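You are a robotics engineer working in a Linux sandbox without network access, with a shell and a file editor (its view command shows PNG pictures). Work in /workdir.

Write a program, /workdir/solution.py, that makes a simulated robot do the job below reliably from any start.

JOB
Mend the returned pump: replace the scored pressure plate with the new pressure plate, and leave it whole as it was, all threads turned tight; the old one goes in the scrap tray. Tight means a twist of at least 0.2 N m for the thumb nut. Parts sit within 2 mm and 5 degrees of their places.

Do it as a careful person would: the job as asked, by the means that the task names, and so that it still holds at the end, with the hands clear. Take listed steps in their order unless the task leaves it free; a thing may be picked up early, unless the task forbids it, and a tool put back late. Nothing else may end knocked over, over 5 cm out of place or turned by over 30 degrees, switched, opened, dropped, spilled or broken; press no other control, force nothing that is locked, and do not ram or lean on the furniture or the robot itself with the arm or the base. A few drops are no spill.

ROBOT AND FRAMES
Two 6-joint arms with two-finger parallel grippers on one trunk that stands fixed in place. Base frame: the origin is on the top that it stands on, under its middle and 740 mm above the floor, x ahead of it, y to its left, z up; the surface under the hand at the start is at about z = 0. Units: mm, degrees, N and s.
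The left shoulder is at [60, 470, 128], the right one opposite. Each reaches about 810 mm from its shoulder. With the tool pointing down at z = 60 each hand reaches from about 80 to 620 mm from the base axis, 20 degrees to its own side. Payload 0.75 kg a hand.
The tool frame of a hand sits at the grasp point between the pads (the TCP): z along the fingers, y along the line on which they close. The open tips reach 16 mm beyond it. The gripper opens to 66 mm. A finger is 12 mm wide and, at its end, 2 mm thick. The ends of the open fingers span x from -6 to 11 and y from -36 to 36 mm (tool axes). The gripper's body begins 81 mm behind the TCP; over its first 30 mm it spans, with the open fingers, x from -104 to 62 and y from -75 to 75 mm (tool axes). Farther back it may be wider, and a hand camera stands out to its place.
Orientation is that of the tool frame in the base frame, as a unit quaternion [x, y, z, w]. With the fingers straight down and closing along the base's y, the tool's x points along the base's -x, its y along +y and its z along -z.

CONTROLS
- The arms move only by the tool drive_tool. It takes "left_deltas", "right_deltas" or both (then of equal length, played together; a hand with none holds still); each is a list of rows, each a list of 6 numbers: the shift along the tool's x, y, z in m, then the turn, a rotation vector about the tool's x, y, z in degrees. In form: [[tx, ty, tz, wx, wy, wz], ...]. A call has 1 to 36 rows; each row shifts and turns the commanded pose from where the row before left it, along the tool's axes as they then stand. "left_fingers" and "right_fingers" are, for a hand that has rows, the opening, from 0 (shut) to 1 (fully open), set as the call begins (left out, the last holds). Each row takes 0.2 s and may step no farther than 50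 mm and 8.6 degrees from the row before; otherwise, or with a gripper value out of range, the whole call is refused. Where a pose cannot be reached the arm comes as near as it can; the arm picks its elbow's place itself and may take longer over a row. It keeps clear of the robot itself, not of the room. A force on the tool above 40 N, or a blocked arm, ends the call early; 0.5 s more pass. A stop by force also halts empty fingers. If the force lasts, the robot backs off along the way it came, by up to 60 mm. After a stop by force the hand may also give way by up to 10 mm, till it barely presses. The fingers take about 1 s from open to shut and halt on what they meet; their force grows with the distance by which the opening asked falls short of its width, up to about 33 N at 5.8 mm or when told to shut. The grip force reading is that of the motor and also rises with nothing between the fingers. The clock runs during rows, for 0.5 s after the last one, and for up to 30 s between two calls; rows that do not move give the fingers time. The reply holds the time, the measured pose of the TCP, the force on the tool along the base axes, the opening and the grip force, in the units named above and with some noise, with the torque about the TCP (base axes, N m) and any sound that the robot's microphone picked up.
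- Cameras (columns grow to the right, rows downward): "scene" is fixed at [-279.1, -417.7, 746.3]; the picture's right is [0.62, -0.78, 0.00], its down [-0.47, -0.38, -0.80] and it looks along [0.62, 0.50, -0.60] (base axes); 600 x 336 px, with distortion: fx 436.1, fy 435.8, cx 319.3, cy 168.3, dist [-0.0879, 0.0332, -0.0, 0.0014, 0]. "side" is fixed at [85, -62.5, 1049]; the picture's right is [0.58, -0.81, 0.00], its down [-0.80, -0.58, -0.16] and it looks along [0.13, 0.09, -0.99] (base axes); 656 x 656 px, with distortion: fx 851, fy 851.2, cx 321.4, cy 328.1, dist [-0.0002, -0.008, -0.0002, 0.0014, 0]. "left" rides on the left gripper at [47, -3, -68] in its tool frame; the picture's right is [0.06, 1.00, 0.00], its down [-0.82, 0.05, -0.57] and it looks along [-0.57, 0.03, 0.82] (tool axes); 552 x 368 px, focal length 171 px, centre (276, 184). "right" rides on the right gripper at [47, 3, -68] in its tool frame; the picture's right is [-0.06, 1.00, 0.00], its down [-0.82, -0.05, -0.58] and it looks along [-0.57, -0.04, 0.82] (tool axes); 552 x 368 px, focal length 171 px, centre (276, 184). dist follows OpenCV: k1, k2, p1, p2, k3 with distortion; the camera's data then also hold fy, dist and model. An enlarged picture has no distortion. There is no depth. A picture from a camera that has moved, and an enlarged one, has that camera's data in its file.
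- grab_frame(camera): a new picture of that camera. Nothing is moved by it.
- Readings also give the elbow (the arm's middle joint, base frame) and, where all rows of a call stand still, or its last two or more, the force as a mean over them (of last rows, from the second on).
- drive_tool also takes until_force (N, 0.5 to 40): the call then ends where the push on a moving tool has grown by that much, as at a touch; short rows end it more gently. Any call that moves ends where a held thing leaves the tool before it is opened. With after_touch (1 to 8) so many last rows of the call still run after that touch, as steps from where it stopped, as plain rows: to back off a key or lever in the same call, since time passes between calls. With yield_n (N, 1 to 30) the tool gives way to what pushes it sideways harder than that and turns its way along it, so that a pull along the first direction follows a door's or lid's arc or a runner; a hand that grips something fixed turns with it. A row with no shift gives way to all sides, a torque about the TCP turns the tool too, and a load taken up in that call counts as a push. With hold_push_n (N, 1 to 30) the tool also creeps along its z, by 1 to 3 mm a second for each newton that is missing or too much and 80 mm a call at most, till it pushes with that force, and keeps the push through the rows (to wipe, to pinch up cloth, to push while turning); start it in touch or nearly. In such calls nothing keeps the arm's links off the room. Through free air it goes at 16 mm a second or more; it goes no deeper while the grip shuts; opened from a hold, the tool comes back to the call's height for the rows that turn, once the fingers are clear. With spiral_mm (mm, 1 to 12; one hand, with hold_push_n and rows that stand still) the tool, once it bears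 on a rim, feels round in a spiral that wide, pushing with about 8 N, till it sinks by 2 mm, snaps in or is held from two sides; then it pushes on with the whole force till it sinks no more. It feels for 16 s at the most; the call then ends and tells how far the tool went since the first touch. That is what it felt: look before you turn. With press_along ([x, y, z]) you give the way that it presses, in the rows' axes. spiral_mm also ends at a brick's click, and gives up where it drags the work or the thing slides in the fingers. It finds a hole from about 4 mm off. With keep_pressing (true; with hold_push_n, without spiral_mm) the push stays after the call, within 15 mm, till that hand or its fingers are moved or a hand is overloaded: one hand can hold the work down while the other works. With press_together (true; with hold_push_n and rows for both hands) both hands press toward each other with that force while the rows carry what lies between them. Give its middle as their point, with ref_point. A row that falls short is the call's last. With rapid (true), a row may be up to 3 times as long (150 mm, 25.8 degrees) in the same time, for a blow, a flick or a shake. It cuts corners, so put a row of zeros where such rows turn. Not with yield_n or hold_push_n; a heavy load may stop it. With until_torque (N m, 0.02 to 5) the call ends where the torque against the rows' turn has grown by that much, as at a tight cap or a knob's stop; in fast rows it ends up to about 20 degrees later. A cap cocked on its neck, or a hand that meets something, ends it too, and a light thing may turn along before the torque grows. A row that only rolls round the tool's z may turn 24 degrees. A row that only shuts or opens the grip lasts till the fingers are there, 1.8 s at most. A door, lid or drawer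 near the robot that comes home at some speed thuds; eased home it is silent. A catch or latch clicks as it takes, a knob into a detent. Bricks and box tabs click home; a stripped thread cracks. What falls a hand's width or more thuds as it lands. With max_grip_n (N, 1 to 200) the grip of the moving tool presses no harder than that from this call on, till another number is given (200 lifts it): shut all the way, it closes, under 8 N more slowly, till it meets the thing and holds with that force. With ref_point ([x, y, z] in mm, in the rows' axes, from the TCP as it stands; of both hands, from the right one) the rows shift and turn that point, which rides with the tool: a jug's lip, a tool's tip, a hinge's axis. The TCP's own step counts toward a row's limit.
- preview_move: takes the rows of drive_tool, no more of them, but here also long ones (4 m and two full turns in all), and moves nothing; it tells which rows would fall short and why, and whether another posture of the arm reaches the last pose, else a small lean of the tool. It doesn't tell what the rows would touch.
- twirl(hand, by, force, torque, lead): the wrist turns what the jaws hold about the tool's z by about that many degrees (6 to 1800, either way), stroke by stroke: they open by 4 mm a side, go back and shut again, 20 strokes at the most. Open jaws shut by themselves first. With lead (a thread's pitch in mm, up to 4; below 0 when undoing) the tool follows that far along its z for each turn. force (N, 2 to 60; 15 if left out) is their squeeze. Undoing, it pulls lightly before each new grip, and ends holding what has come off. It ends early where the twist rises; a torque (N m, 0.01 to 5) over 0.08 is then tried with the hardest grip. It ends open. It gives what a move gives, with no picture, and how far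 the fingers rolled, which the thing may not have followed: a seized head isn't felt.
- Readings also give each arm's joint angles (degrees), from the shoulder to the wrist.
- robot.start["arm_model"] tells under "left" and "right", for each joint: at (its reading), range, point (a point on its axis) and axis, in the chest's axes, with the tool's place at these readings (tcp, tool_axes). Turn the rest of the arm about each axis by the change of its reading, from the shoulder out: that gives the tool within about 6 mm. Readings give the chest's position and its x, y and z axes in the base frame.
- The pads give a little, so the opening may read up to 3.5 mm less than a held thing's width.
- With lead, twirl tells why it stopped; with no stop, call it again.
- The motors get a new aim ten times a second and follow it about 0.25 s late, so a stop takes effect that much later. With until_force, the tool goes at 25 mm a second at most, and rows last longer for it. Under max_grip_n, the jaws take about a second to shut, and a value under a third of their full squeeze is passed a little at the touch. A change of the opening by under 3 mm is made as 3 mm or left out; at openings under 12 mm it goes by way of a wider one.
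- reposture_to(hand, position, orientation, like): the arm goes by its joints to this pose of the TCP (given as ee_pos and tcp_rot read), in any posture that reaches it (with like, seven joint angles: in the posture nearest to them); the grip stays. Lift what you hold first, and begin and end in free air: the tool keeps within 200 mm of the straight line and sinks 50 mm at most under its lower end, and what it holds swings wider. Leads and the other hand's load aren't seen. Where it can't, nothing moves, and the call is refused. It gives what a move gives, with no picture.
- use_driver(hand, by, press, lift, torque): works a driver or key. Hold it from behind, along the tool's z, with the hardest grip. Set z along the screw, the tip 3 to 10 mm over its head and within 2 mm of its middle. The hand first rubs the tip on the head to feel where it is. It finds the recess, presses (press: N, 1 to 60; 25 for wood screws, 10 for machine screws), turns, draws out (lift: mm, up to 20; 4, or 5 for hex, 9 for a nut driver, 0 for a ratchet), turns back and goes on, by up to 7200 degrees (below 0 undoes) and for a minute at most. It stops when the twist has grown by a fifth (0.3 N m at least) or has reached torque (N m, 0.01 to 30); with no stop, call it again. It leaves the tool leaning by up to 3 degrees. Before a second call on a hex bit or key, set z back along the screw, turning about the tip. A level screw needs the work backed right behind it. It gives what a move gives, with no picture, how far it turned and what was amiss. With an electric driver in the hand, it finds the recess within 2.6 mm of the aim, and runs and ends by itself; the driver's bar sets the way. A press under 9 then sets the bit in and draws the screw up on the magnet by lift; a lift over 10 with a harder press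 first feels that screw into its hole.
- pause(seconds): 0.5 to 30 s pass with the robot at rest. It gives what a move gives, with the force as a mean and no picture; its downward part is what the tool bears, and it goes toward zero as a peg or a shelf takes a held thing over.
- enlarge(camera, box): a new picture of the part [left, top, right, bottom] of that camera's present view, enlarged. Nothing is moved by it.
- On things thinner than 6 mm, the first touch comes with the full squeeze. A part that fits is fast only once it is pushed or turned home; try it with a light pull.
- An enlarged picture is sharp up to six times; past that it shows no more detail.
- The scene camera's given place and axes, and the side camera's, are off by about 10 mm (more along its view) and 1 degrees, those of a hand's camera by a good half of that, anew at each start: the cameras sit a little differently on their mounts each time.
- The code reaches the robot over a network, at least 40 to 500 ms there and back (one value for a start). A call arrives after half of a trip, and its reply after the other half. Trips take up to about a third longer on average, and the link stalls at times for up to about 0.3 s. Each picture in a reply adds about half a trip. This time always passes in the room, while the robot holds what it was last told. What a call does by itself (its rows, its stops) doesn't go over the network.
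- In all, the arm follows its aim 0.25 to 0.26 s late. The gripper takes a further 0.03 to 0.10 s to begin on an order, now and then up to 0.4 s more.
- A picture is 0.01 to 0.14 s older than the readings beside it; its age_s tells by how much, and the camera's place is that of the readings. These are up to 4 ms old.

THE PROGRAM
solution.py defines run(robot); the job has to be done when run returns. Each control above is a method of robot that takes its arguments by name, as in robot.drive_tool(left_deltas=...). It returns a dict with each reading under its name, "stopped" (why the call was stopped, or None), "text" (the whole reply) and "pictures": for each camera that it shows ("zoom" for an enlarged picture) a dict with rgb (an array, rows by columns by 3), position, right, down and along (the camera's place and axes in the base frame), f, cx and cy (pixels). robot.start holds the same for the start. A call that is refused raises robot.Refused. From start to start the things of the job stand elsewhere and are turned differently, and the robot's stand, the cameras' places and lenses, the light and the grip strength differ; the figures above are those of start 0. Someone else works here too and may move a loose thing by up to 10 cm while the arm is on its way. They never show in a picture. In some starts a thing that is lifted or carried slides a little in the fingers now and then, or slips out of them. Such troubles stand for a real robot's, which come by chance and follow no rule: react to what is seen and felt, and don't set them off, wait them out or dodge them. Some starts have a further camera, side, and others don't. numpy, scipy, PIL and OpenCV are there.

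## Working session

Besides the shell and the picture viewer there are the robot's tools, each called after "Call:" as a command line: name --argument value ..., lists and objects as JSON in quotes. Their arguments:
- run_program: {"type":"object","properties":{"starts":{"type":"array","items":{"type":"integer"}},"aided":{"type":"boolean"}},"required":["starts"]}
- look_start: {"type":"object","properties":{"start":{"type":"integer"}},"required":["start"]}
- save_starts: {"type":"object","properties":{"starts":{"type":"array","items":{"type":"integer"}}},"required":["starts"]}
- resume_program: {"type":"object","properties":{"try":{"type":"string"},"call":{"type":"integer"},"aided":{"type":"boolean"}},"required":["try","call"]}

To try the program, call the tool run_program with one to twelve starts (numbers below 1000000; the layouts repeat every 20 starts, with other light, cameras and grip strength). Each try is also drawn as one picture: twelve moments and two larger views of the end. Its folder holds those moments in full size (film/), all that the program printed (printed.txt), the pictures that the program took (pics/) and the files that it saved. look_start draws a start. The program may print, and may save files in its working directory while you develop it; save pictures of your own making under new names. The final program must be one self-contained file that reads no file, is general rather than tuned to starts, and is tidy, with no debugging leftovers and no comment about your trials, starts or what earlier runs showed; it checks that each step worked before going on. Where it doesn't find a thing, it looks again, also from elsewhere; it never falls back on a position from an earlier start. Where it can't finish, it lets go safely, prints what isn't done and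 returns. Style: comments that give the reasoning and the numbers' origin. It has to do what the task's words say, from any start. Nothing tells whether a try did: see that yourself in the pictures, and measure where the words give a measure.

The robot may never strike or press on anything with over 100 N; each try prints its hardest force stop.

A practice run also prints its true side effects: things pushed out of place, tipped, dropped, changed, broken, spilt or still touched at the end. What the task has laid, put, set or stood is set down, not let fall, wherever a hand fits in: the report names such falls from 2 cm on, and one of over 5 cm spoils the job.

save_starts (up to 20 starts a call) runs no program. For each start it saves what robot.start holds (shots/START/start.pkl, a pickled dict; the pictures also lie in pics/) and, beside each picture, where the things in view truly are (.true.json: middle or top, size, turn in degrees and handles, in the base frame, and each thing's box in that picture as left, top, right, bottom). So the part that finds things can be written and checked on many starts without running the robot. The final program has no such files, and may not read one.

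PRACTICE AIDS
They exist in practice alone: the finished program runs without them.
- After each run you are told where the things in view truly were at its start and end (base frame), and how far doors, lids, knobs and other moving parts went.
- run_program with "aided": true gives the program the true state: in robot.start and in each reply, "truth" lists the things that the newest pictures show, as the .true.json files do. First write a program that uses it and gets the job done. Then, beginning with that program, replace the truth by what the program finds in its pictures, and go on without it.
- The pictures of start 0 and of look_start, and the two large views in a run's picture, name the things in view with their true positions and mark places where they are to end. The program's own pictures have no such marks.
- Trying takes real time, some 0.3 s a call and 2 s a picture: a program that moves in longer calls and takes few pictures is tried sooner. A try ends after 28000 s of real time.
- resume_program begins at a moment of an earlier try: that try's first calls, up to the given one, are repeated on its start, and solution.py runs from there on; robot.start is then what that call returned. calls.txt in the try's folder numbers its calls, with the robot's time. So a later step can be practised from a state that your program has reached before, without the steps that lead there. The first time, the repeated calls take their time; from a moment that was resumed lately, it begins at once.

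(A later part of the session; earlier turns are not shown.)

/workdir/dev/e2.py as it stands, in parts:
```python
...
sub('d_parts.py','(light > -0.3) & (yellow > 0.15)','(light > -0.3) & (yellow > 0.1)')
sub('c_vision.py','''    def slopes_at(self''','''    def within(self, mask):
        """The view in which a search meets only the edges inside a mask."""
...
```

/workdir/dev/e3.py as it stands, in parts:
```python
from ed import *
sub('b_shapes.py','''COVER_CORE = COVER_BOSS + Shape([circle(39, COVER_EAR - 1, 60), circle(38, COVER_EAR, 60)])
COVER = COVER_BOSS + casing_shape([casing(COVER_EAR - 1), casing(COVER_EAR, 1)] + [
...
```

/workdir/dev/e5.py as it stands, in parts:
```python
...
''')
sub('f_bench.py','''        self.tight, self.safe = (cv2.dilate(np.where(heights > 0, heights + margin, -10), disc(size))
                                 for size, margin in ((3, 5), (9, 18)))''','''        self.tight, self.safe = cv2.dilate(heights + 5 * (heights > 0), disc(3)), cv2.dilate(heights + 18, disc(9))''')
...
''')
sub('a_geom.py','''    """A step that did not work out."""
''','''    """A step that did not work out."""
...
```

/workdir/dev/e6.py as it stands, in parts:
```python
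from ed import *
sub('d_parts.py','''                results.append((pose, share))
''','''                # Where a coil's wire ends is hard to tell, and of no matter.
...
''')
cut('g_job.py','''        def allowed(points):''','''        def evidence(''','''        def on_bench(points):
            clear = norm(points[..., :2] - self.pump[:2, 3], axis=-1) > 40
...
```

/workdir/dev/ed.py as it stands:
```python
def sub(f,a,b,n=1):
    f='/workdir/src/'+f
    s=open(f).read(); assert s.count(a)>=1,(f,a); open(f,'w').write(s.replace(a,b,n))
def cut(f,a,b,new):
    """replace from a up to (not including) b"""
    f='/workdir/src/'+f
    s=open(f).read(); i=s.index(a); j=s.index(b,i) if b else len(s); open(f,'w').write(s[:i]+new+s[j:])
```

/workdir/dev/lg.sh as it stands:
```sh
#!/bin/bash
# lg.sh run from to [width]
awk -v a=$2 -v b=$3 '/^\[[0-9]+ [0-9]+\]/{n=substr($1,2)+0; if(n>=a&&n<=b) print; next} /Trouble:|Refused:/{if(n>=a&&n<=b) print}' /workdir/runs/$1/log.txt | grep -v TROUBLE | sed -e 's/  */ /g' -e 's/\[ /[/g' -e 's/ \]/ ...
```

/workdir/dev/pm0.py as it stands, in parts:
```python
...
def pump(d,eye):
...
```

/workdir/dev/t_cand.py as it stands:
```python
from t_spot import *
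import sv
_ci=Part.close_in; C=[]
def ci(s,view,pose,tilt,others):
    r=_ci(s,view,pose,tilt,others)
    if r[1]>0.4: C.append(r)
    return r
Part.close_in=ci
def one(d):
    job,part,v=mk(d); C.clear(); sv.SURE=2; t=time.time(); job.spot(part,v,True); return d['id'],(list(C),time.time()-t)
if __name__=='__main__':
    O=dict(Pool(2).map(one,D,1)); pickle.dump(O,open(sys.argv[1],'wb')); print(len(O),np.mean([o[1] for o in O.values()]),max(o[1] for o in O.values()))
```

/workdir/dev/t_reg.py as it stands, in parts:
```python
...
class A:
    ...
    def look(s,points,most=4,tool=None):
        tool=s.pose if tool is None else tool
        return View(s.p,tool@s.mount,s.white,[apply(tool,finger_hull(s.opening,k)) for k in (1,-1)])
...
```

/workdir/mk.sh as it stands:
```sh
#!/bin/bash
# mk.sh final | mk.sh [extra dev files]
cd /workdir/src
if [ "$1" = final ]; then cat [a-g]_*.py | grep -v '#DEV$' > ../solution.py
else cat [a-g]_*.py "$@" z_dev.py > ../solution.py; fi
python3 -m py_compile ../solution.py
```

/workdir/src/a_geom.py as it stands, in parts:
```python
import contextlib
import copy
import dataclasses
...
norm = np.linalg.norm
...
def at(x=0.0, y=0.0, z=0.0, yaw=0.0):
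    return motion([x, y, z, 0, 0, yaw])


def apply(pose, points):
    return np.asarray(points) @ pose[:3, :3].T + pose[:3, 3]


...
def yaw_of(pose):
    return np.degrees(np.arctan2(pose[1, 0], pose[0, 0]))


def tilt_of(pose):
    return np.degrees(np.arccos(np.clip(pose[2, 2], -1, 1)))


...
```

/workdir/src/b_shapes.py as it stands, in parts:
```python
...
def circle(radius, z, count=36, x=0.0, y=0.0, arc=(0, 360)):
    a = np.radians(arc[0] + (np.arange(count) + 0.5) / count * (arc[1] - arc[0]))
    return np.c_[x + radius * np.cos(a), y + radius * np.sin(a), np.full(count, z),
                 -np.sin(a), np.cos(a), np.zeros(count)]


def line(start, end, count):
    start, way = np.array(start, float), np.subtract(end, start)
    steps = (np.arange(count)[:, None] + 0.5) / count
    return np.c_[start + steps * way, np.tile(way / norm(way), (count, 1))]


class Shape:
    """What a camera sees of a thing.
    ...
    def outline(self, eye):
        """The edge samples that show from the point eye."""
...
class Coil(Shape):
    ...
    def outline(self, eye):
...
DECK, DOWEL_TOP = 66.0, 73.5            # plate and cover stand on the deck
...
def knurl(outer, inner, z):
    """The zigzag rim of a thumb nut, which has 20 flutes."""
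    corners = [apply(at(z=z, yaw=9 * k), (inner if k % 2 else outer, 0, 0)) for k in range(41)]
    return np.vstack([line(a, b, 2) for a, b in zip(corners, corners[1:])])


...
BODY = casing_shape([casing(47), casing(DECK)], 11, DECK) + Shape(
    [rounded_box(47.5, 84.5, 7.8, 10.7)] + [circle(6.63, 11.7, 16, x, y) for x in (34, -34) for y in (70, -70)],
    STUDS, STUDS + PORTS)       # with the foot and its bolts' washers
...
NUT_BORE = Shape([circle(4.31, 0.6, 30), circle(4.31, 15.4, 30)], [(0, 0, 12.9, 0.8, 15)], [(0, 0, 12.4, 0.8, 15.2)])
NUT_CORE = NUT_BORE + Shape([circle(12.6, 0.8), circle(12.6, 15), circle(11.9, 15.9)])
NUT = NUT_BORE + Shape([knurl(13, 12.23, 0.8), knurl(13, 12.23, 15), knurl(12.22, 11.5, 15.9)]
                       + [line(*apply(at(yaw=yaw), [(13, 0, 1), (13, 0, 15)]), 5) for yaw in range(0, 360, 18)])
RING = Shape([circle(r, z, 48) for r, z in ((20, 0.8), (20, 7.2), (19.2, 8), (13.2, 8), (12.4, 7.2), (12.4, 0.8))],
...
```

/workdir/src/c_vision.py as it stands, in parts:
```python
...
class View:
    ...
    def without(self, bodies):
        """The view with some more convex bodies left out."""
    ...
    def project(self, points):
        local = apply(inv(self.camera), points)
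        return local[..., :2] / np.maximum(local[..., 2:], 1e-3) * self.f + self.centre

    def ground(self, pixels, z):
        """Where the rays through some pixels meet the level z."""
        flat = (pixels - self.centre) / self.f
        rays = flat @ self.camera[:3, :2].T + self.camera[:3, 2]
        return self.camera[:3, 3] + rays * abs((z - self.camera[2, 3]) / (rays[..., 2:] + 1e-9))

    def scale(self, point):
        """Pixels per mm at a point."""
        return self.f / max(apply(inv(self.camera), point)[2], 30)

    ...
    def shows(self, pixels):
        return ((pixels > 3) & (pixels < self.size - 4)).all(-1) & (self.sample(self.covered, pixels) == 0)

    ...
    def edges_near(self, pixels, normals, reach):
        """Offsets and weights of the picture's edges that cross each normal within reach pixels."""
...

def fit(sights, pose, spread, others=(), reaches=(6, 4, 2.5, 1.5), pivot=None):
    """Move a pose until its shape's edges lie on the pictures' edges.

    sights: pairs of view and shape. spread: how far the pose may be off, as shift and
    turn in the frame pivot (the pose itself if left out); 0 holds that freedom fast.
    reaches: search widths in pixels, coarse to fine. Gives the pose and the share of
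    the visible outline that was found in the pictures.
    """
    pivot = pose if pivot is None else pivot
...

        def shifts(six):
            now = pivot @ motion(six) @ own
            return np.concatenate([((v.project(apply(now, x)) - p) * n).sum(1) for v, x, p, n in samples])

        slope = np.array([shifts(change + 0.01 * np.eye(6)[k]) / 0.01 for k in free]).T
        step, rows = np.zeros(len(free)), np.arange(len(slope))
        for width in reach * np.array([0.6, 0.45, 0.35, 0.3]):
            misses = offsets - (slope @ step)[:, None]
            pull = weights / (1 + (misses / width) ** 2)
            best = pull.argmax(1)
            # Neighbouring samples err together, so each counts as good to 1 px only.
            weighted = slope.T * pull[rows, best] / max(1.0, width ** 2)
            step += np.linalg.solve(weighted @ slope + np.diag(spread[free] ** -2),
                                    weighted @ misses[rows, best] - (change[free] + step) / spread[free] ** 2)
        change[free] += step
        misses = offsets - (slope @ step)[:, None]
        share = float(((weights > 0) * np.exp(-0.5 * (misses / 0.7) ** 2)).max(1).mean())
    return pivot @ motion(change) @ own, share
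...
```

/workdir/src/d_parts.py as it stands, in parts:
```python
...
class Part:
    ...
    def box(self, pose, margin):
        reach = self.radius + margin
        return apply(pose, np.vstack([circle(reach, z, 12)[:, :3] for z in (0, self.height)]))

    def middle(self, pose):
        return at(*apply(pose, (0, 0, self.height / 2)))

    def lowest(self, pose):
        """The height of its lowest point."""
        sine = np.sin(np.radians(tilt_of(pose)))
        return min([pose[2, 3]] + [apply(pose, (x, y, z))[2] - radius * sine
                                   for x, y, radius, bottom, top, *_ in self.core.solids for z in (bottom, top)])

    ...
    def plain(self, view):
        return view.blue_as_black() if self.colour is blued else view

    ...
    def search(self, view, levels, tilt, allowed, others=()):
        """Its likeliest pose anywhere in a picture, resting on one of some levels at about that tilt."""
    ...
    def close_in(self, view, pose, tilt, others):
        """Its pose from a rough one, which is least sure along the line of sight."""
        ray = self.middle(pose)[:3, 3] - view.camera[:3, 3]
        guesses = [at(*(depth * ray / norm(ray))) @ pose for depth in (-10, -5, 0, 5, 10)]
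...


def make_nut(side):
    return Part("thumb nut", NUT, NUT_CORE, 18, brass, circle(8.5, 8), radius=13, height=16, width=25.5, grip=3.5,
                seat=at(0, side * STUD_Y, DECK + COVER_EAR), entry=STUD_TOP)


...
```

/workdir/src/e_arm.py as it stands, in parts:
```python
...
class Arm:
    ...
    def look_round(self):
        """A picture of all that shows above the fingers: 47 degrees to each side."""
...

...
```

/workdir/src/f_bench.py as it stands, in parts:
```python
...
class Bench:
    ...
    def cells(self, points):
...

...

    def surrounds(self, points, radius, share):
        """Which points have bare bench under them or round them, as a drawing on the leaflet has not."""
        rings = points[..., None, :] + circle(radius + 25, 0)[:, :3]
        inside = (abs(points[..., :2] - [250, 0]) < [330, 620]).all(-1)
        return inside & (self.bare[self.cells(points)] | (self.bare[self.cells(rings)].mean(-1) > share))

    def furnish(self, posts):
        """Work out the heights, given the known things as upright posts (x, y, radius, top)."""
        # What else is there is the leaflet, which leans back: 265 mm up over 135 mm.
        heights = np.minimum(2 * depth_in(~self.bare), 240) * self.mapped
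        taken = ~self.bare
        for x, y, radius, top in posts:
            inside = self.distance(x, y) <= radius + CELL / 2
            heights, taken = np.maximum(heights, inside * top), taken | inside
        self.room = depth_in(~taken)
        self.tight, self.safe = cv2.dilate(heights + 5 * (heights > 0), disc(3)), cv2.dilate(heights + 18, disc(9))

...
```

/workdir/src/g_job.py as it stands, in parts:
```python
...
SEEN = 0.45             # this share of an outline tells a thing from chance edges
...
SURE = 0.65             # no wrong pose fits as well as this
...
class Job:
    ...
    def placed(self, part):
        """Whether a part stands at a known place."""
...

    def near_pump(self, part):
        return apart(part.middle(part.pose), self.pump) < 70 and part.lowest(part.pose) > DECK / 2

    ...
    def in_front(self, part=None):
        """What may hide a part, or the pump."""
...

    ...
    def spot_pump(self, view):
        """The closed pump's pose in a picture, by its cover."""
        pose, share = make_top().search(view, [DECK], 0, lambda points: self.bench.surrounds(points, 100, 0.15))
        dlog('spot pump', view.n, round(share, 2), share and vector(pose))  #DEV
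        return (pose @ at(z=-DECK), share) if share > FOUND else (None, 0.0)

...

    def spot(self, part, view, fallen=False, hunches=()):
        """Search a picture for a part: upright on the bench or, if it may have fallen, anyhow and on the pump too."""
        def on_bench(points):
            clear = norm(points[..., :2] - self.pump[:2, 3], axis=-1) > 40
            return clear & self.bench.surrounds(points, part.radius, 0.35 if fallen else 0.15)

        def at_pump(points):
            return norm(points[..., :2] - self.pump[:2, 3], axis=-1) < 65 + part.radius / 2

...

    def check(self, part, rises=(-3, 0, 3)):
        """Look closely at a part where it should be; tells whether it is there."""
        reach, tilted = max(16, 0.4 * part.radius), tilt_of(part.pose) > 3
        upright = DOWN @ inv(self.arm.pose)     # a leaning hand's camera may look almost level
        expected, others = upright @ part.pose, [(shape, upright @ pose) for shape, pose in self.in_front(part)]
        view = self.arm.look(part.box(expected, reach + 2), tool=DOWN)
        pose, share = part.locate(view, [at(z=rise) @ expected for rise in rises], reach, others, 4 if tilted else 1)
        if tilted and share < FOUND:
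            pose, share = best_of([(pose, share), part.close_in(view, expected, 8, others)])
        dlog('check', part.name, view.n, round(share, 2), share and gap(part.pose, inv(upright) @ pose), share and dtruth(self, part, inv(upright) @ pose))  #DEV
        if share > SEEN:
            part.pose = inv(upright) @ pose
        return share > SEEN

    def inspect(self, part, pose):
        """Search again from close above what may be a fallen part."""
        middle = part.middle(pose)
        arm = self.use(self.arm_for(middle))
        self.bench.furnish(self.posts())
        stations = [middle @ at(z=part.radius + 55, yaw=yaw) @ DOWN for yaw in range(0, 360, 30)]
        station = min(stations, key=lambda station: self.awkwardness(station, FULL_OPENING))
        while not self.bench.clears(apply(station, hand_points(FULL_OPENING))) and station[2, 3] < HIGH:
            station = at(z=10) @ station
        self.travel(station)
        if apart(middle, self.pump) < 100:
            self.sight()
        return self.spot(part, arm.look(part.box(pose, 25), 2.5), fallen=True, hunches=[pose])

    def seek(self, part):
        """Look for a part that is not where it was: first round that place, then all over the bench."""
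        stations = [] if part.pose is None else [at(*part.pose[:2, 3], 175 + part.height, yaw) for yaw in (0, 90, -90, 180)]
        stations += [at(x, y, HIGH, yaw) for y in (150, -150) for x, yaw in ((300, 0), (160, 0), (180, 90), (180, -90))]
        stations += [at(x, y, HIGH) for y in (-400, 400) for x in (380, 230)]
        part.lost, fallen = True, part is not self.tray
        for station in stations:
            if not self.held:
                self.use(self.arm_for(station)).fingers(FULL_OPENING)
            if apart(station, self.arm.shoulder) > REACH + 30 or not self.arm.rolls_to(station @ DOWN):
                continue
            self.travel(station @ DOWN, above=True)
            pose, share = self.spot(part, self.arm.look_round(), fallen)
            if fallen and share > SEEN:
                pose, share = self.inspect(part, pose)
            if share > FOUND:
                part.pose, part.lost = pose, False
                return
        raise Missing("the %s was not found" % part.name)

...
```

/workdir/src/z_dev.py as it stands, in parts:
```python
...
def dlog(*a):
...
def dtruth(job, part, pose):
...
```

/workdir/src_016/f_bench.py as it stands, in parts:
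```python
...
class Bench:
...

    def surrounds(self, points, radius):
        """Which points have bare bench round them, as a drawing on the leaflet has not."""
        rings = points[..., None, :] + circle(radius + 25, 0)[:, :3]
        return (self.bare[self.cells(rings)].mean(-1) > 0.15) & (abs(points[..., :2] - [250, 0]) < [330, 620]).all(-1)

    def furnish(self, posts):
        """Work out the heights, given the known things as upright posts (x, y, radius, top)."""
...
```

View /workdir/dev/m1.png

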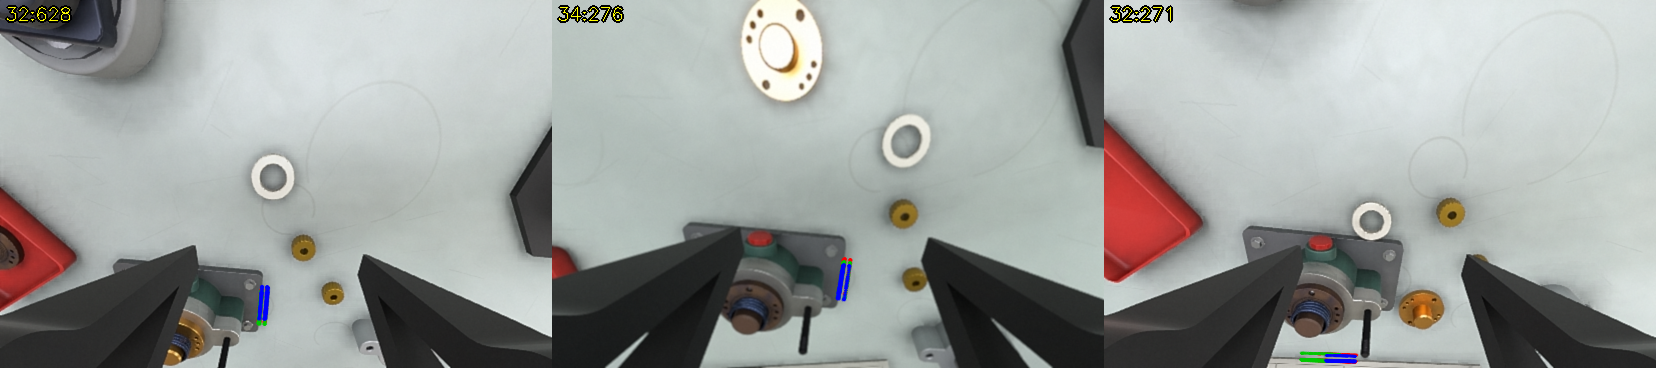

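```bash
cd /workdir/dev; cat > e7.py <<'EOF'
from ed import *
sub('b_shapes.py','''NUT = NUT_BORE + Shape([knurl(13, 12.23, 0.8), knurl(13, 12.23, 15), knurl(12.22, 11.5, 15.9)]
                       + [line(*apply(at(yaw=yaw), [(13, 0, 1), (13, 0, 15)]), 5) for yaw in range(0, 360, 18)])''',
'''NUT = NUT_BORE + Shape([knurl(12.22, 11.5, 0), knurl(13, 12.23, 0.8), knurl(13, 12.23, 15), knurl(12.22, 11.5, 15.9)]
                       + [line(*apply(at(yaw=yaw), [(13, 0, 1), (13, 0, 15)]), 4) for yaw in range(0, 360, 18)])''')
sub('d_parts.py','''

def make_nut(''','''
    def evidence(self, view, pose, others):
        """The share, by length, of its outline that a picture bears out, and how much of that runs the rarest way.

        Seen edge on, a part is little more than parallel lines, and those fit any straight edge.
        """
        _, pixels, normals = view.outline(self.shape, pose, others)
        shown = view.shows(pixels)
        if 2 * shown.sum() <= len(view.outline(self.shape, pose)[0]):
            return 0.0, 0.0
        cell = max(3, self.radius / 12 * view.scale(pose[:3, 3]))
        _, index, crowd = np.unique(pixels[shown] // cell @ [1, 1000], return_inverse=True, return_counts=True)
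        found = matches(*view.edges_near(pixels[shown], normals[shown], 1.5)) / crowd[index]
        return found.sum() / len(crowd), np.linalg.eigvalsh(normals[shown].T * found @ normals[shown])[0]


def make_nut(''')
sub('c_vision.py','''        misses = offsets - (slope @ step)[:, None]
        share = float(((weights > 0) * np.exp(-0.5 * (misses / 0.7) ** 2)).max(1).mean())
''','''        share = float(matches(offsets - (slope @ step)[:, None], weights).mean())
''')
sub('c_vision.py','''def fit(sights''','''def matches(offsets, weights):
    """How well each sample of an outline lies on one of the edges near it, from 0 to 1."""
    return ((weights > 0) * np.exp(-0.5 * (offsets / 0.7) ** 2)).max(1)


def fit(sights''')
cut('f_bench.py','''    def surrounds(''','''    def furnish(''','''    def surrounds(self, points, radius):
        """Which points have bare bench round them, as a drawing on the leaflet has not."""
        rings = points[..., None, :] + circle(radius, 0)[:, :3]
        return (self.bare[self.cells(rings)].mean(-1) > 0.15) & (abs(points[..., :2] - [250, 0]) < [330, 620]).all(-1)

''')
sub('g_job.py','self.bench.surrounds(points, 100, 0.15))','self.bench.surrounds(points, 125))')
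cut('g_job.py','''    def spot(self, part''','''    def check(''','''    def spot(self, part, view):
        """Search a picture for a thing that stands on the bench."""
        def on_bench(points):
            return (self.off_pump(points) > 40) & self.bench.surrounds(points, part.radius + 25)

        pose, share = part.search(self.sifted(view, part), [0], 0, on_bench, self.in_front(part) + [(BODY, self.pump)])
        if share:       # its size in the picture tells its distance less well than the bench does
            pose = at(*view.ground(view.project(part.middle(pose)[:3, 3]), part.height / 2)[:2], yaw=yaw_of(pose))
        dlog('spot', part.name, view.n, round(share, 2), share and part.middle(pose)[:3, 3], share and round(tilt_of(pose)), dtruth(self, part, pose))  #DEV
        return pose, share

    def spot_fallen(self, part, view, hunch=None):
        """Search a picture for a part that may lie anyhow, on the bench or on the pump."""
        def on_bench(points):
            return (self.off_pump(points) > 40) & self.bench.surrounds(points, 35)

        def at_pump(points):
            return self.off_pump(points) < 65 + part.radius / 2

        def weighed(pose, share):
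            floor = DECK if share and self.off_pump(part.middle(pose)[:3, 3]) < 25 else 0
            if share < SEEN or part.lowest(pose) < floor - 10:
                return None, 0.0, 0.0
            share, support = part.evidence(part.plain(view), pose, others)
            leans = min(abs(tilt_of(pose) - rest) for rest in (0, 180, *part.lies)) > 8     # less likely than lying
            return (pose, share, support * (share - 0.3 - 0.06 * leans)) if support > 11 else (None, 0.0, 0.0)

        view, others = self.sifted(view, part), self.in_front(part) + [(BODY, self.pump)]
        found = [weighed(*part.search(view, [0], 0, on_bench, others))]
        if found[0][1] < SURE:
            searches = [((0, 11), tilt, on_bench) for tilt in (0, 15, 32, *part.lies)]      # 11: on the pump's foot
            searches += [(range(21, 130, 15), tilt, at_pump) for tilt in (0, 15, 32, 50, 70, *part.lies)]
            found += [weighed(*part.search(view, *search, others)) for search in searches]
            found += [] if hunch is None else [weighed(*part.close_in(view, hunch, 8, others))]
            dlog('   ', [(round(float(s), 2), round(w, 1), round(tilt_of(p)), round(part.lowest(p))) for p, s, w in found if s > 0.4])  #DEV
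        pose, share, _ = max(found, key=lambda result: result[2])
        dlog('spot', part.name, view.n, round(share, 2), share and part.middle(pose)[:3, 3], share and round(tilt_of(pose)), dtruth(self, part, pose))  #DEV
        return pose, share

''')
sub('g_job.py','''    def spot(self, part''','''    def sifted(self, view, part):
        """A view without the known things of a part's colour."""
        return view.without([other.box(other.pose, -3) for other in self.parts
                             if other is not part and other.colour is part.colour and self.placed(other)])

    def spot(self, part''')
sub('g_job.py','''    def near_pump(self''','''    def off_pump(self, points):
        return norm(points[..., :2] - self.pump[:2, 3], axis=-1)

    def near_pump(self''')
sub('g_job.py','''return self.spot(part, arm.look(part.box(pose, 25), 2.5), fallen=True, hunches=[pose])''','''return self.spot_fallen(part, arm.look(part.box(pose, 25), 2.5), pose)''')
sub('g_job.py','''            pose, share = self.spot(part, self.arm.look_round(), fallen)
''','''            view = self.arm.look_round()
            pose, share = self.spot_fallen(part, view) if fallen else self.spot(part, view)
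''')
sub('g_job.py','''part.lost, fallen = True, part is not self.tray''','''part.lost, fallen = True, part is not self.tray and part.pose is not None''')
EOF
python3 e7.py; cd ..; ./mk.sh; cd dev; sed -i 's/job.spot(part,v,True)/job.spot_fallen(part,v)/' t_spot.py t_cand.py dbg*.py; python3 t_reg.py nut 2 017_start4[0-3]; SP=spot17.pkl python3 t_spot.py
```

```text
check thumb nut        n 58 old 0.80/0.45 new 0.77/0.57 d90 [0.  0.  0.1 0.1 0. ] []
measure thumb nut      n 22 old 0.79/0.52 new 0.76/0.50 d90 [0.  0.  0.1 0.1 0.1] []

40 nut z8 t180: 72 65 
40 plate z15 t0: 84 79 
41 plate z15 t0: 92 90 
42 plate z15 t0: 88 78 
44 plate z15 t0: 75 79 
46 spring z7 t0: 99 69 
48 cover z97 t52: 78 - - - - - - - - 81 [243 0 e999 t0] 75 81 - - - - - - - - 76 - 
49 nut z8 t0: 74 75 
49 cover z31 t0: 61 72 
50 tray z14 t0: 73 
50 plate z15 t0: 94 78 
ok 24 false 0 time 10.829815620467777
```

```bash
cd /workdir/dev; cat > e8.py <<'EOF'
from ed import *
sub('a_geom.py','import contextlib\n','''"""Replace the scored pressure plate of a vane pump.

The two thumb nuts, the cover, the backing ring and the spring are taken off and set
on the bench. The scored plate is stood in the scrap tray and the new one set on the
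dowels. Then the rest goes back in reverse order, and the nuts are tightened against
the measured torque.

Everything is found by fitting edge models to the hand cameras' pictures. The pump is
bolted down, so it also serves as the mark by which the arms' errors are taken out.
Each part is looked at before it is gripped, in the fingers and on its seat; one that
has been moved or has slipped away is searched for, stood upright and taken again.
"""
import contextlib
''')
sub('a_geom.py','of a vane pump','of a pump')
EOF
python3 e8.py; cd ..; ./mk.sh final; awk 'length>120' solution.py | wc -l; wc solution.py; ./mk.sh
```

```text
9
 1741 11004 86401 solution.py
```

Call:
run_program --starts '[42,48,52,53,54,55,56,57,58,59,60,65]' --aided true

```text
start 42: the program ran to its end; ended at 1441 s after 872 calls; force stops 0; side effects: none; picture: runs/018_start42/film.png
truly, at the start (base frame, mm): new pressure plate middle [188.0, -16.0, 15.0], turned 76.0 degrees; pump cover middle [315.0, 100.0, 97.0], turned -90.0 degrees; thumb nut middle [315.0, 152.0, 115.0], turned -90.0 degrees; thumb nut middle [315.0, 48.0, 115.0], turned -90.0 degrees; scrap top [370.0, -190.0, 4.0], turned -90.0 degrees; leaflet middle [562.0, 173.0, 133.0], turned -93.0 degrees; scrap tray middle [370.0, -190.0, 14.0], turned -90.0 degrees
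truly, at the end (base frame, mm): new pressure plate middle [315.0, 100.0, 81.0], turned 90.0 degrees; pump cover middle [316.0, 100.0, 97.0], turned -90.0 degrees; thumb nut middle [315.0, 152.0, 115.0], turned -16.0 degrees; thumb nut middle [315.0, 48.0, 115.0], turned -10.0 degrees; scored pressure plate middle [372.0, -189.0, 19.0], turned -148.0 degrees; scrap top [372.0, -189.0, 4.0], turned -90.0 degrees; scrap tray middle [372.0, -189.0, 14.0], turned -90.0 degrees
The pump is mended, and the scored plate is in the scrap tray.

start 48: the program ran to its end; ended at 1331 s after 900 calls; force stops 0; side effects: none; picture: runs/018_start48/film.png
truly, at the start (base frame, mm): new pressure plate middle [119.0, 120.0, 15.0], turned 159.0 degrees; pump cover middle [265.0, 150.0, 97.0], turned -90.0 degrees; thumb nut middle [265.0, 202.0, 115.0], turned -90.0 degrees; thumb nut middle [265.0, 98.0, 115.0], turned -90.0 degrees; scrap top [273.0, -62.0, 4.0], turned -70.0 degrees; leaflet middle [562.0, 111.0, 133.0], turned -100.0 degrees; low stacking crate middle [610.0, -340.0, 55.0], turned -91.0 degrees
truly, at the end (base frame, mm): new pressure plate middle [265.0, 150.0, 81.0], turned 90.0 degrees; pump cover middle [266.0, 150.0, 97.0], turned -90.0 degrees; thumb nut middle [265.0, 202.0, 115.0], turned 16.0 degrees; thumb nut middle [265.0, 98.0, 115.0], turned 5.0 degrees; scored pressure plate middle [273.0, -61.0, 19.0], turned -149.0 degrees; scrap top [273.0, -62.0, 4.0], turned -70.0 degrees
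The pump is mended, and the scored plate is in the scrap tray.

start 52: the program ran to its end; ended at 1530 s after 975 calls; force stops 0; side effects: none; picture: runs/018_start52/film.png
truly, at the start (base frame, mm): new pressure plate middle [309.0, 172.0, 15.0], turned -119.0 degrees; pump cover middle [265.0, 50.0, 97.0], turned -90.0 degrees; thumb nut middle [265.0, 102.0, 115.0], turned -90.0 degrees; thumb nut middle [265.0, -2.0, 115.0], turned -90.0 degrees; scrap top [207.0, -159.0, 4.0], turned -55.0 degrees; scrap tray middle [207.0, -159.0, 14.0], turned -55.0 degrees; leaflet middle [521.0, 82.0, 133.0], turned -87.0 degrees
truly, at the end (base frame, mm): new pressure plate middle [265.0, 50.0, 81.0], turned 90.0 degrees; pump cover middle [266.0, 50.0, 97.0], turned -90.0 degrees; thumb nut middle [265.0, 102.0, 115.0], turned -2.0 degrees; thumb nut middle [265.0, -2.0, 115.0], turned -17.0 degrees; scored pressure plate middle [206.0, -159.0, 19.0], turned -178.0 degrees; scrap top [207.0, -159.0, 4.0], turned -55.0 degrees; scrap tray middle [207.0, -159.0, 14.0], turned -55.0 degrees; low stacking crate middle [610.0, -440.0, 55.0], turned -91.0 degrees
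The pump is mended, and the scored plate is in the scrap tray.

start 53: the program ran to its end; ended at 1322 s after 844 calls; force stops 0; side effects: none; picture: runs/018_start53/film.png
truly, at the start (base frame, mm): new pressure plate middle [158.0, 117.0, 15.0], turned 145.0 degrees; pump cover middle [315.0, 100.0, 97.0], turned -90.0 degrees; thumb nut middle [315.0, 152.0, 115.0], turned -90.0 degrees; thumb nut middle [315.0, 48.0, 115.0], turned -90.0 degrees; scrap top [332.0, -55.0, 4.0], turned 90.0 degrees; scrap tray middle [332.0, -55.0, 14.0], turned 90.0 degrees; leaflet middle [580.0, 67.0, 133.0], turned -82.0 degrees
truly, at the end (base frame, mm): new pressure plate middle [315.0, 100.0, 81.0], turned 90.0 degrees; pump cover middle [316.0, 100.0, 97.0], turned -90.0 degrees; thumb nut middle [315.0, 152.0, 115.0], turned -3.0 degrees; thumb nut middle [315.0, 48.0, 115.0], turned -86.0 degrees; scored pressure plate middle [341.0, -55.0, 19.0], turned -131.0 degrees; scrap top [334.0, -53.0, 4.0], turned 90.0 degrees
The pump is mended, and the scored plate is in the scrap tray.

start 54: the program ran to its end; ended at 1525 s after 856 calls; force stops 0; side effects: none; picture: runs/018_start54/film.png
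truly, at the start (base frame, mm): new pressure plate middle [125.0, 169.0, 15.0], turned -122.0 degrees; pump cover middle [315.0, 150.0, 97.0], turned -90.0 degrees; thumb nut middle [315.0, 202.0, 115.0], turned -90.0 degrees; thumb nut middle [315.0, 98.0, 115.0], turned -90.0 degrees; scrap top [370.0, -140.0, 4.0], turned -90.0 degrees; leaflet middle [597.0, 136.0, 133.0], turned -78.0 degrees
truly, at the end (base frame, mm): new pressure plate middle [315.0, 150.0, 81.0], turned -90.0 degrees; pump cover middle [315.0, 150.0, 97.0], turned -90.0 degrees; thumb nut middle [315.0, 202.0, 115.0], turned -39.0 degrees; thumb nut middle [315.0, 98.0, 115.0], turned 55.0 degrees; scored pressure plate middle [370.0, -138.0, 19.0], turned -149.0 degrees; scrap top [370.0, -140.0, 4.0], turned -90.0 degrees; scrap tray middle [370.0, -140.0, 14.0], turned -90.0 degrees
The pump is mended, and the scored plate is in the scrap tray.

start 55: the program ran to its end; ended at 524 s after 217 calls; force stops 0; side effects: rp nut on the floor; picture: runs/018_start55/film.png
truly, at the start (base frame, mm): new pressure plate middle [256.0, 9.0, 15.0], turned -135.0 degrees; pump cover middle [215.0, 150.0, 97.0], turned -90.0 degrees; thumb nut middle [215.0, 202.0, 115.0], turned -90.0 degrees; thumb nut middle [215.0, 98.0, 115.0], turned -90.0 degrees; scrap top [270.0, -140.0, 4.0], turned -90.0 degrees; leaflet middle [448.0, 232.0, 133.0], turned -89.0 degrees; low stacking crate middle [560.0, -340.0, 55.0], turned -91.0 degrees
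truly, at the end (base frame, mm): new pressure plate middle [256.0, 9.0, 15.0], turned -135.0 degrees; pump cover middle [215.0, 150.0, 97.0], turned -90.0 degrees; thumb nut middle [281.0, 295.0, 8.0], turned 29.0 degrees; thumb nut middle [-2850.0, 6446.0, -727.0], turned 108.0 degrees; scrap top [270.0, -140.0, 4.0], turned -90.0 degrees; leaflet middle [448.0, 232.0, 133.0], turned -89.0 degrees; scrap tray middle [270.0, -140.0, 14.0], turned -90.0 degrees; low stacking crate middle [560.0, -340.0, 55.0], turned -91.0 degrees
Stopped: the thumb nut was not found. Not done: thumb nut to the bench, cover to the bench, backing ring to the bench, plate spring to the bench, scored plate to the tray, new plate to the pump, plate spring to the pump, backing ring to the pump, cover to the pump, thumb nut to the pump, thumb nut to the pump.

start 56: the program ran to its end; ended at 1474 s after 956 calls; force stops 0; side effects: none; picture: runs/018_start56/film.png
truly, at the start (base frame, mm): new pressure plate middle [131.0, -6.0, 15.0], turned -44.0 degrees; pump cover middle [315.0, 150.0, 97.0], turned -90.0 degrees; thumb nut middle [315.0, 202.0, 115.0], turned -90.0 degrees; thumb nut middle [315.0, 98.0, 115.0], turned -90.0 degrees; scrap top [370.0, -140.0, 4.0], turned -90.0 degrees; leaflet middle [573.0, 127.0, 133.0], turned -81.0 degrees
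truly, at the end (base frame, mm): new pressure plate middle [315.0, 150.0, 81.0], turned -90.0 degrees; pump cover middle [315.0, 150.0, 97.0], turned -91.0 degrees; thumb nut middle [315.0, 202.0, 115.0], turned -11.0 degrees; thumb nut middle [315.0, 98.0, 115.0], turned -112.0 degrees; scored pressure plate middle [371.0, -139.0, 19.0], turned -147.0 degrees; scrap top [370.0, -140.0, 4.0], turned -90.0 degrees; scrap tray middle [370.0, -140.0, 14.0], turned -90.0 degrees
The pump is mended, and the scored plate is in the scrap tray.

start 57: the program ran to its end; ended at 1676 s after 1100 calls; force stops 0; side effects: none; picture: runs/018_start57/film.png
truly, at the start (base frame, mm): new pressure plate middle [192.0, -94.0, 15.0], turned -104.0 degrees; pump cover middle [315.0, 50.0, 97.0], turned -90.0 degrees; thumb nut middle [315.0, 102.0, 115.0], turned -90.0 degrees; thumb nut middle [315.0, -2.0, 115.0], turned -90.0 degrees; scrap top [358.0, -126.0, 4.0], turned 79.0 degrees; scrap tray middle [358.0, -126.0, 14.0], turned 79.0 degrees; leaflet middle [589.0, 47.0, 133.0], turned -84.0 degrees
truly, at the end (base frame, mm): new pressure plate middle [315.0, 50.0, 81.0], turned -90.0 degrees; pump cover middle [315.0, 50.0, 97.0], turned -90.0 degrees; thumb nut middle [315.0, 102.0, 115.0], turned 12.0 degrees; thumb nut middle [315.0, -2.0, 115.0], turned -69.0 degrees; scored pressure plate middle [359.0, -125.0, 19.0], turned -150.0 degrees; scrap top [360.0, -124.0, 4.0], turned 79.0 degrees; scrap tray middle [360.0, -124.0, 14.0], turned 79.0 degrees
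The pump is mended, and the scored plate is in the scrap tray.

start 58: the program ran to its end; ended at 1460 s after 935 calls; force stops 0; side effects: none; picture: runs/018_start58/film.png
truly, at the start (base frame, mm): new pressure plate middle [320.0, -33.0, 15.0], turned -155.0 degrees; pump cover middle [265.0, 100.0, 97.0], turned -90.0 degrees; thumb nut middle [265.0, 152.0, 115.0], turned -90.0 degrees; thumb nut middle [265.0, 48.0, 115.0], turned -90.0 degrees; scrap top [320.0, -190.0, 4.0], turned -90.0 degrees; scrap tray middle [320.0, -190.0, 14.0], turned -90.0 degrees; leaflet middle [546.0, 98.0, 133.0], turned -104.0 degrees
truly, at the end (base frame, mm): new pressure plate middle [265.0, 100.0, 81.0], turned 90.0 degrees; pump cover middle [266.0, 99.0, 97.0], turned -90.0 degrees; thumb nut middle [265.0, 152.0, 115.0], turned 9.0 degrees; thumb nut middle [265.0, 48.0, 115.0], turned -49.0 degrees; scored pressure plate middle [321.0, -189.0, 19.0], turned -150.0 degrees; scrap top [320.0, -190.0, 4.0], turned -90.0 degrees; scrap tray middle [320.0, -190.0, 14.0], turned -90.0 degrees; low stacking crate middle [610.0, -390.0, 55.0], turned -91.0 degrees
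The pump is mended, and the scored plate is in the scrap tray.

start 59: the program ran to its end; ended at 1623 s after 1058 calls; force stops 0; side effects: none; picture: runs/018_start59/film.png
truly, at the start (base frame, mm): new pressure plate middle [177.0, -29.0, 15.0], turned 165.0 degrees; pump cover middle [315.0, 50.0, 97.0], turned -90.0 degrees; thumb nut middle [315.0, 102.0, 115.0], turned -90.0 degrees; thumb nut middle [315.0, -2.0, 115.0], turned -90.0 degrees; scrap top [381.0, -119.0, 4.0], turned -123.0 degrees; scrap tray middle [381.0, -119.0, 14.0], turned -123.0 degrees; leaflet middle [619.0, 74.0, 133.0], turned -80.0 degrees
truly, at the end (base frame, mm): new pressure plate middle [315.0, 50.0, 81.0], turned -90.0 degrees; pump cover middle [315.0, 49.0, 97.0], turned -90.0 degrees; thumb nut middle [315.0, 102.0, 115.0], turned 3.0 degrees; thumb nut middle [315.0, -2.0, 115.0], turned -17.0 degrees; scored pressure plate middle [380.0, -119.0, 19.0], turned -30.0 degrees; scrap top [381.0, -119.0, 4.0], turned -123.0 degrees
The pump is mended, and the scored plate is in the scrap tray.

start 60: the program ran to its end; ended at 1605 s after 913 calls; force stops 0; side effects: none; picture: runs/018_start60/film.png
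truly, at the start (base frame, mm): new pressure plate middle [235.0, -118.0, 15.0], turned -7.0 degrees; pump cover middle [315.0, 100.0, 97.0], turned -90.0 degrees; thumb nut middle [315.0, 152.0, 115.0], turned -90.0 degrees; thumb nut middle [315.0, 48.0, 115.0], turned -90.0 degrees; scrap top [370.0, -190.0, 4.0], turned -90.0 degrees; scrap tray middle [370.0, -190.0, 14.0], turned -90.0 degrees; leaflet middle [520.0, 170.0, 133.0], turned -92.0 degrees
truly, at the end (base frame, mm): new pressure plate middle [315.0, 100.0, 81.0], turned -90.0 degrees; pump cover middle [315.0, 100.0, 97.0], turned -90.0 degrees; thumb nut middle [315.0, 152.0, 115.0], turned -56.0 degrees; thumb nut middle [315.0, 48.0, 115.0], turned -47.0 degrees; scored pressure plate middle [370.0, -189.0, 19.0], turned -30.0 degrees; scrap top [370.0, -190.0, 4.0], turned -90.0 degrees; scrap tray middle [370.0, -190.0, 14.0], turned -90.0 degrees
The pump is mended, and the scored plate is in the scrap tray.

start 65: the program ran to its end; ended at 1397 s after 880 calls; force stops 0; side effects: none; picture: runs/018_start65/film.png
truly, at the start (base frame, mm): new pressure plate middle [304.0, -46.0, 15.0], turned 115.0 degrees; pump cover middle [215.0, 100.0, 97.0], turned -90.0 degrees; thumb nut middle [215.0, 152.0, 115.0], turned -90.0 degrees; thumb nut middle [215.0, 48.0, 115.0], turned -90.0 degrees; scrap top [152.0, -121.0, 4.0], turned -7.0 degrees; leaflet middle [488.0, 76.0, 133.0], turned -97.0 degrees; scrap tray middle [152.0, -121.0, 14.0], turned -7.0 degrees
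truly, at the end (base frame, mm): new pressure plate middle [215.0, 100.0, 81.0], turned 90.0 degrees; pump cover middle [215.0, 100.0, 97.0], turned -90.0 degrees; thumb nut middle [215.0, 152.0, 115.0], turned -11.0 degrees; thumb nut middle [215.0, 48.0, 115.0], turned -3.0 degrees; scored pressure plate middle [152.0, -121.0, 19.0], turned -120.0 degrees; scrap top [152.0, -121.0, 4.0], turned -7.0 degrees; scrap tray middle [152.0, -121.0, 14.0], turned -7.0 degrees; low stacking crate middle [560.0, -390.0, 55.0], turned -91.0 degrees; low stacking crate middle [560.0, 590.0, 55.0], turned -90.0 degrees
The pump is mended, and the scored plate is in the scrap tray.
```

```bash
cd /workdir/dev; python3 sm.py 018 | cut -c1-150; ./lg.sh 018_start55 150 175 170 | grep -v "settle\|spot" | tail -12
```

```text
018_start42 calls 872 unsettled 0 torque [0.26, 0.27]
018_start48 calls 900 unsettled 0 torque [0.29, 0.32]
  95 thumb nut bench: measure thumb nut 0.76 [0.1, -0.0, -2.1, -0.1, 1.3, 1.2] z26 y-59 t1
018_start52 calls 975 unsettled 0 torque [0.27, 0.19, 0.32]
  188 cover bench: measure cover 0.81 [-0.4, 0.4, -6.0, 0.5, 0.5, -0.1] z53 y-88 t0
018_start53 calls 844 unsettled 0 torque [0.28, 0.3]
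018_start54 calls 856 unsettled 0 torque [0.25, 0.32]
018_start55 calls 217 unsettled 0 torque []
  167 thumb nut bench: stopped in row 10 (left hand): the held thing left the tool
  168 thumb nut bench: ['heard: thud, thud']
018_start56 calls 956 unsettled 0 torque [0.35, 0.32]
  479 cover pump: the cover does not sit right
018_start57 calls 1100 unsettled 1 torque [0.2, 0.32, 0.3]
  178 cover bench: stopped in row 19 (left hand): the held thing left the tool
  185 cover bench: sight 0.48
  504 cover pump: the cover does not sit right
018_start58 calls 935 unsettled 0 torque [0.34, 0.31]
018_start59 calls 1058 unsettled 1 torque [0.31, 0.19, 0.32]
  329 new plate pump: stopped in row 6 (left hand): the held thing left the tool
018_start60 calls 913 unsettled 0 torque [0.32, 0.29]
  94 thumb nut bench: stopped in row 5 (left hand): the held thing left the tool
  112 thumb nut bench: stopped in row 16 (left hand): the held thing left the tool
  125 thumb nut bench: stopped in row 16 (left hand): the held thing left the tool
  139 thumb nut bench: stopped in row 9 (left hand): the held thing left the tool
018_start65 calls 880 unsettled 0 torque [0.31, 0.32]
160 check thumb nut 160 0.76 [0.2 0.1 1.1 -0.1 -0.2 -6.2] T:[0.2 0.1 0.5] z122 y76 t0
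162 turn False 165.3 24.4 [-1 2 2.8]
163 pull 7.29 4.96 [-0.1 -0.3 -4.5]
166 measure thumb nut 166 0.79 24.4 [-0.3 0.2 1.2 0.8 0.6 -1.5] [-0.2 0.1 18.7 -0.2 0.6 100.3] T:[-0.5 -0.3 -0.1] z138 y45 t1
166 park thumb nut [105 260 0 0 0 -70.3] 0 -62.57
166 travel left [104.7 260 40.7] 30 level 180
167 >> drive_tool {} stopped in row 10 (left hand): the held thing left the tool; the commanded pose is now the measured one []
<run_path>.Trouble: stopped in row 10 (left hand): the held thing left the tool; the commanded pose is now the measured one
168 >> drive_tool {'left_fingers': 0.5454545454545454} None ['heard: thud, thud']
170 travel left [175.3 145.7 191.] 0 level 10
172 []
174 travel left [175.3 145.7 191.] -90 level 10
```

```bash
cd /workdir/dev; cat drops.py | head -30
```

```text
import pickle,glob,numpy as np,sys,re
for f in sorted(g for a in sys.argv[1:] for g in glob.glob('/workdir/runs/%s*/calls.pkl'%a)):
    try: C=pickle.load(open(f,'rb'))['calls']
    except Exception: continue
    L=open(f.replace('calls.pkl','log.txt')).read()
    for i,c in enumerate(C):
        s=c[2].get('stopped') or ''
        if 'left the tool' in s:
            side='right' if 'right hand' in s else 'left'
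            st=[m for m in re.findall(r'\[(\d+) \d+\] ===== (.*)',L) if int(m[0])<=i]; name=st[-1][1] if st else '? ? ?'
            w=name.split()[:-1]
            prev=[x for x in C[:i] if side+'_ee_pos' in x[2]][-1][2][side+'_ee_pos']
            T=[]
            for x in C[i:i+14]:
                T=[(t['centre'],round(t['tilt'])) for t in x[2].get('truth') or [] if w[0] in t['name'] and w[-1] in t['name'] and 'centre' in t] or T
                if T and x[0]=='enlarge': break
            P=[t['centre'][:2] for x in C[:30] for t in x[2].get('truth') or [] if t['name']=='pump cover'][:1]
            print(f.split('/')[3],i+1,name,s[11:18],'of',len(c[1][side+'_deltas']),'from',np.round(prev),'at',np.round(c[2][side+'_ee_pos']),'pump',P,'->',T)
```

```bash
cd /workdir/dev; python3 drops.py 013 014 017 018 | sed -e 's/\.0//g' -e 's/\. */ /g' | cut -c1-190; ./lg.sh 018_start60 88 142 170 | grep "measure\|left the\|pull" | cut -c1-120; ./lg.sh 018_start56 462 481 170;  ./lg.sh 018_start57 500 505 170
```

```text
013_start1 276 new plate pump row 9 ( of 18 from [ 147 -198 47 ] at [174 -88 74 ] pump [[315, 50]] -> [([160, -128, 15], 0)]
013_start12 439 thumb nut pump row 8 ( of 36 from [234 211 36 ] at [234 212 112 ] pump [[265, 50]] -> [([176, 183, 8], 0), ([208, 317, 8], 180)]
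013_start4 243 scored plate tray row 10  of 26 from [207 13 45 ] at [261 -16 89 ] pump [[315, 150]] -> [([232, -2, 15], 0)]
013_start7 129 thumb nut bench row 12  of 17 from [222 271 175 ] at [223 271 68 ] pump [[265, 100]] -> [([168, 220, 8], 0), ([234, 264, 8], 0)]
014_start25 225 backing ring bench row 1 ( of 5 from [158 256 36 ] at [158 256 34 ] pump [[215, 100]] -> [([153, 256, 4], 0)]
014_start26 234 plate spring bench row 11  of 17 from [294 -33 158 ] at [298 -34 83 ] pump [[165, 0]] -> [([290, -41, 7], 0)]
014_start26 276 scored plate tray row 8 ( of 30 from [165 1 99 ] at [165 0 173 ] pump [[165, 0]] -> [([167, -9, 87], 12)]
017_start40 90 thumb nut bench row 36  of 36 from [314 142 148 ] at [239 226 155 ] pump [[315, 100]] -> [([278, 247, 8], 180), ([315, 48, 115], 0)]
017_start48 192 cover bench row 11  of 31 from [266 154 178 ] at [296 270 213 ] pump [[265, 150]] -> [([253, 216, 97], 52)]
017_start49 151 thumb nut bench row 16  of 36 from [318 106 148 ] at [364 172 175 ] pump [[315, 150]] -> [([236, 280, 8], 0), ([404, 144, 8], 0)]
018_start55 167 thumb nut bench row 10  of 36 from [218 104 146 ] at [179 138 181 ] pump [[215, 150]] -> [([281, 295, 8], 0), ([-2415, 5101, -727], 90)]
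018_start57 178 cover bench row 19  of 20 from [319 58 125 ] at [320 57 183 ] pump [[315, 50]] -> [([316, 50, 97], 0)]
018_start59 329 new plate pump row 6 ( of 36 from [180 -33 46 ] at [180 -33 100 ] pump [[315, 50]] -> [([179, -26, 15], 0)]
018_start60 94 thumb nut bench row 5 ( of 5 from [315 140 138 ] at [315 141 150 ] pump [[315, 100]] -> [([315, 152, 123], 0), ([315, 48, 115], 0)]
018_start60 112 thumb nut bench row 16  of 18 from [315 140 134 ] at [297 127 132 ] pump [[315, 100]] -> [([315, 152, 123], 0), ([315, 48, 115], 0)]
018_start60 125 thumb nut bench row 16  of 18 from [315 140 135 ] at [296 129 133 ] pump [[315, 100]] -> [([315, 152, 123], 0), ([315, 48, 115], 0)]
018_start60 139 thumb nut bench row 9 ( of 18 from [315 140 135 ] at [330 157 134 ] pump [[315, 100]] -> [([315, 152, 122], 0), ([315, 48, 115], 0)]
92 pull 6.92 3.77 [1 -0.8 -3.3]
94 >> drive_tool {} stopped in row 5 (left hand): the held thing left the tool; the commanded pose is now the measured o
<run_path>.Trouble: stopped in row 5 (left hand): the held thing left the tool; the commanded pose is now the measured o
112 >> drive_tool {'left_fingers': 0} stopped in row 16 (left hand): the held thing left the tool; the commanded pose is
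<run_path>.Trouble: stopped in row 16 (left hand): the held thing left the tool; the commanded pose is now the measured 
125 >> drive_tool {'left_fingers': 0} stopped in row 16 (left hand): the held thing left the tool; the commanded pose is
<run_path>.Trouble: stopped in row 16 (left hand): the held thing left the tool; the commanded pose is now the measured 
139 >> drive_tool {'left_fingers': 0} stopped in row 9 (left hand): the held thing left the tool; the commanded pose is 
<run_path>.Trouble: stopped in row 9 (left hand): the held thing left the tool; the commanded pose is now the measured o
462 lower 3 [0.7 0.2 52.5 -0.1 0.1 0.2] [0.5 0 -1.9]
463 lower 3 [0.4 0.2 49.4 0 -0.1 0.1] [0.9 0.5 -2.5]
464 lower 3 [0.2 -0.1 47 0 -0.1 0.1] [1.6 0 -2.]
465 lower 7 [0.5 0.2 40 0 -0.2 0.1] [0.9 0.1 -2.7]
466 lower 7 [0.4 0.4 32.6 0.2 -0.2 0.1] [2.5 -0.8 -1.5]
467 lower 7 [1.1 0.5 23.8 -0.2 0.2 0.1] [3.1 -1.5 -2.7]
468 lower 7 [1 0.5 19.4 -0.2 -0.3 0.2] [2.7 -0.4 -1.5]
469 lower 7 [1.1 0.2 11.6 -0.1 -0.1 0.2] [4.6 0.1 -1.5]
470 lower 3 [1.2 0.1 8.7 0.2 0.1 0.1] [3.3 0.6 -1.8]
471 lower 3 [1 -0.1 5.6 0 0 0.2] [6.9 -5.1 -2.4]
472 lower 3 [0.9 0.6 3.4 0 -0.2 0.1] [4.9 0.8 -1.2]
473 lower 3 [1.1 0.4 2.8 -0.1 -0.2 0.1] [4.8 -0.3 7.2]
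474 lower 2.8 [1.1 0.5 2.7 -0.2 -0.3 0.1] [3.7 -0.1 12.3]
478 sight 0.86 478 [-1.4 0.2 -0.2 0 -0.5 -0.1]
479 check cover 479 0.68 [-1.7 -0.3 0.4 0.1 0.4 -0.1] T:[-0.4 0.1 0.9] z97 y-90 t0
479 sits cover [-0.4 0.1 1.3 0 0.1 0.]
<run_path>.Trouble: the cover does not sit right
503 sight 0.88 503 [-1.1 0.1 0 0 -0.4 0.]
504 check cover 504 0.64 [-1.7 0.2 0.4 0 0.7 -0.] T:[0.1 0.4 1.] z97 y-90 t0
504 sits cover [-0.1 -0.7 1.4 -0.1 0.4 0.4]
<run_path>.Trouble: the cover does not sit right
```

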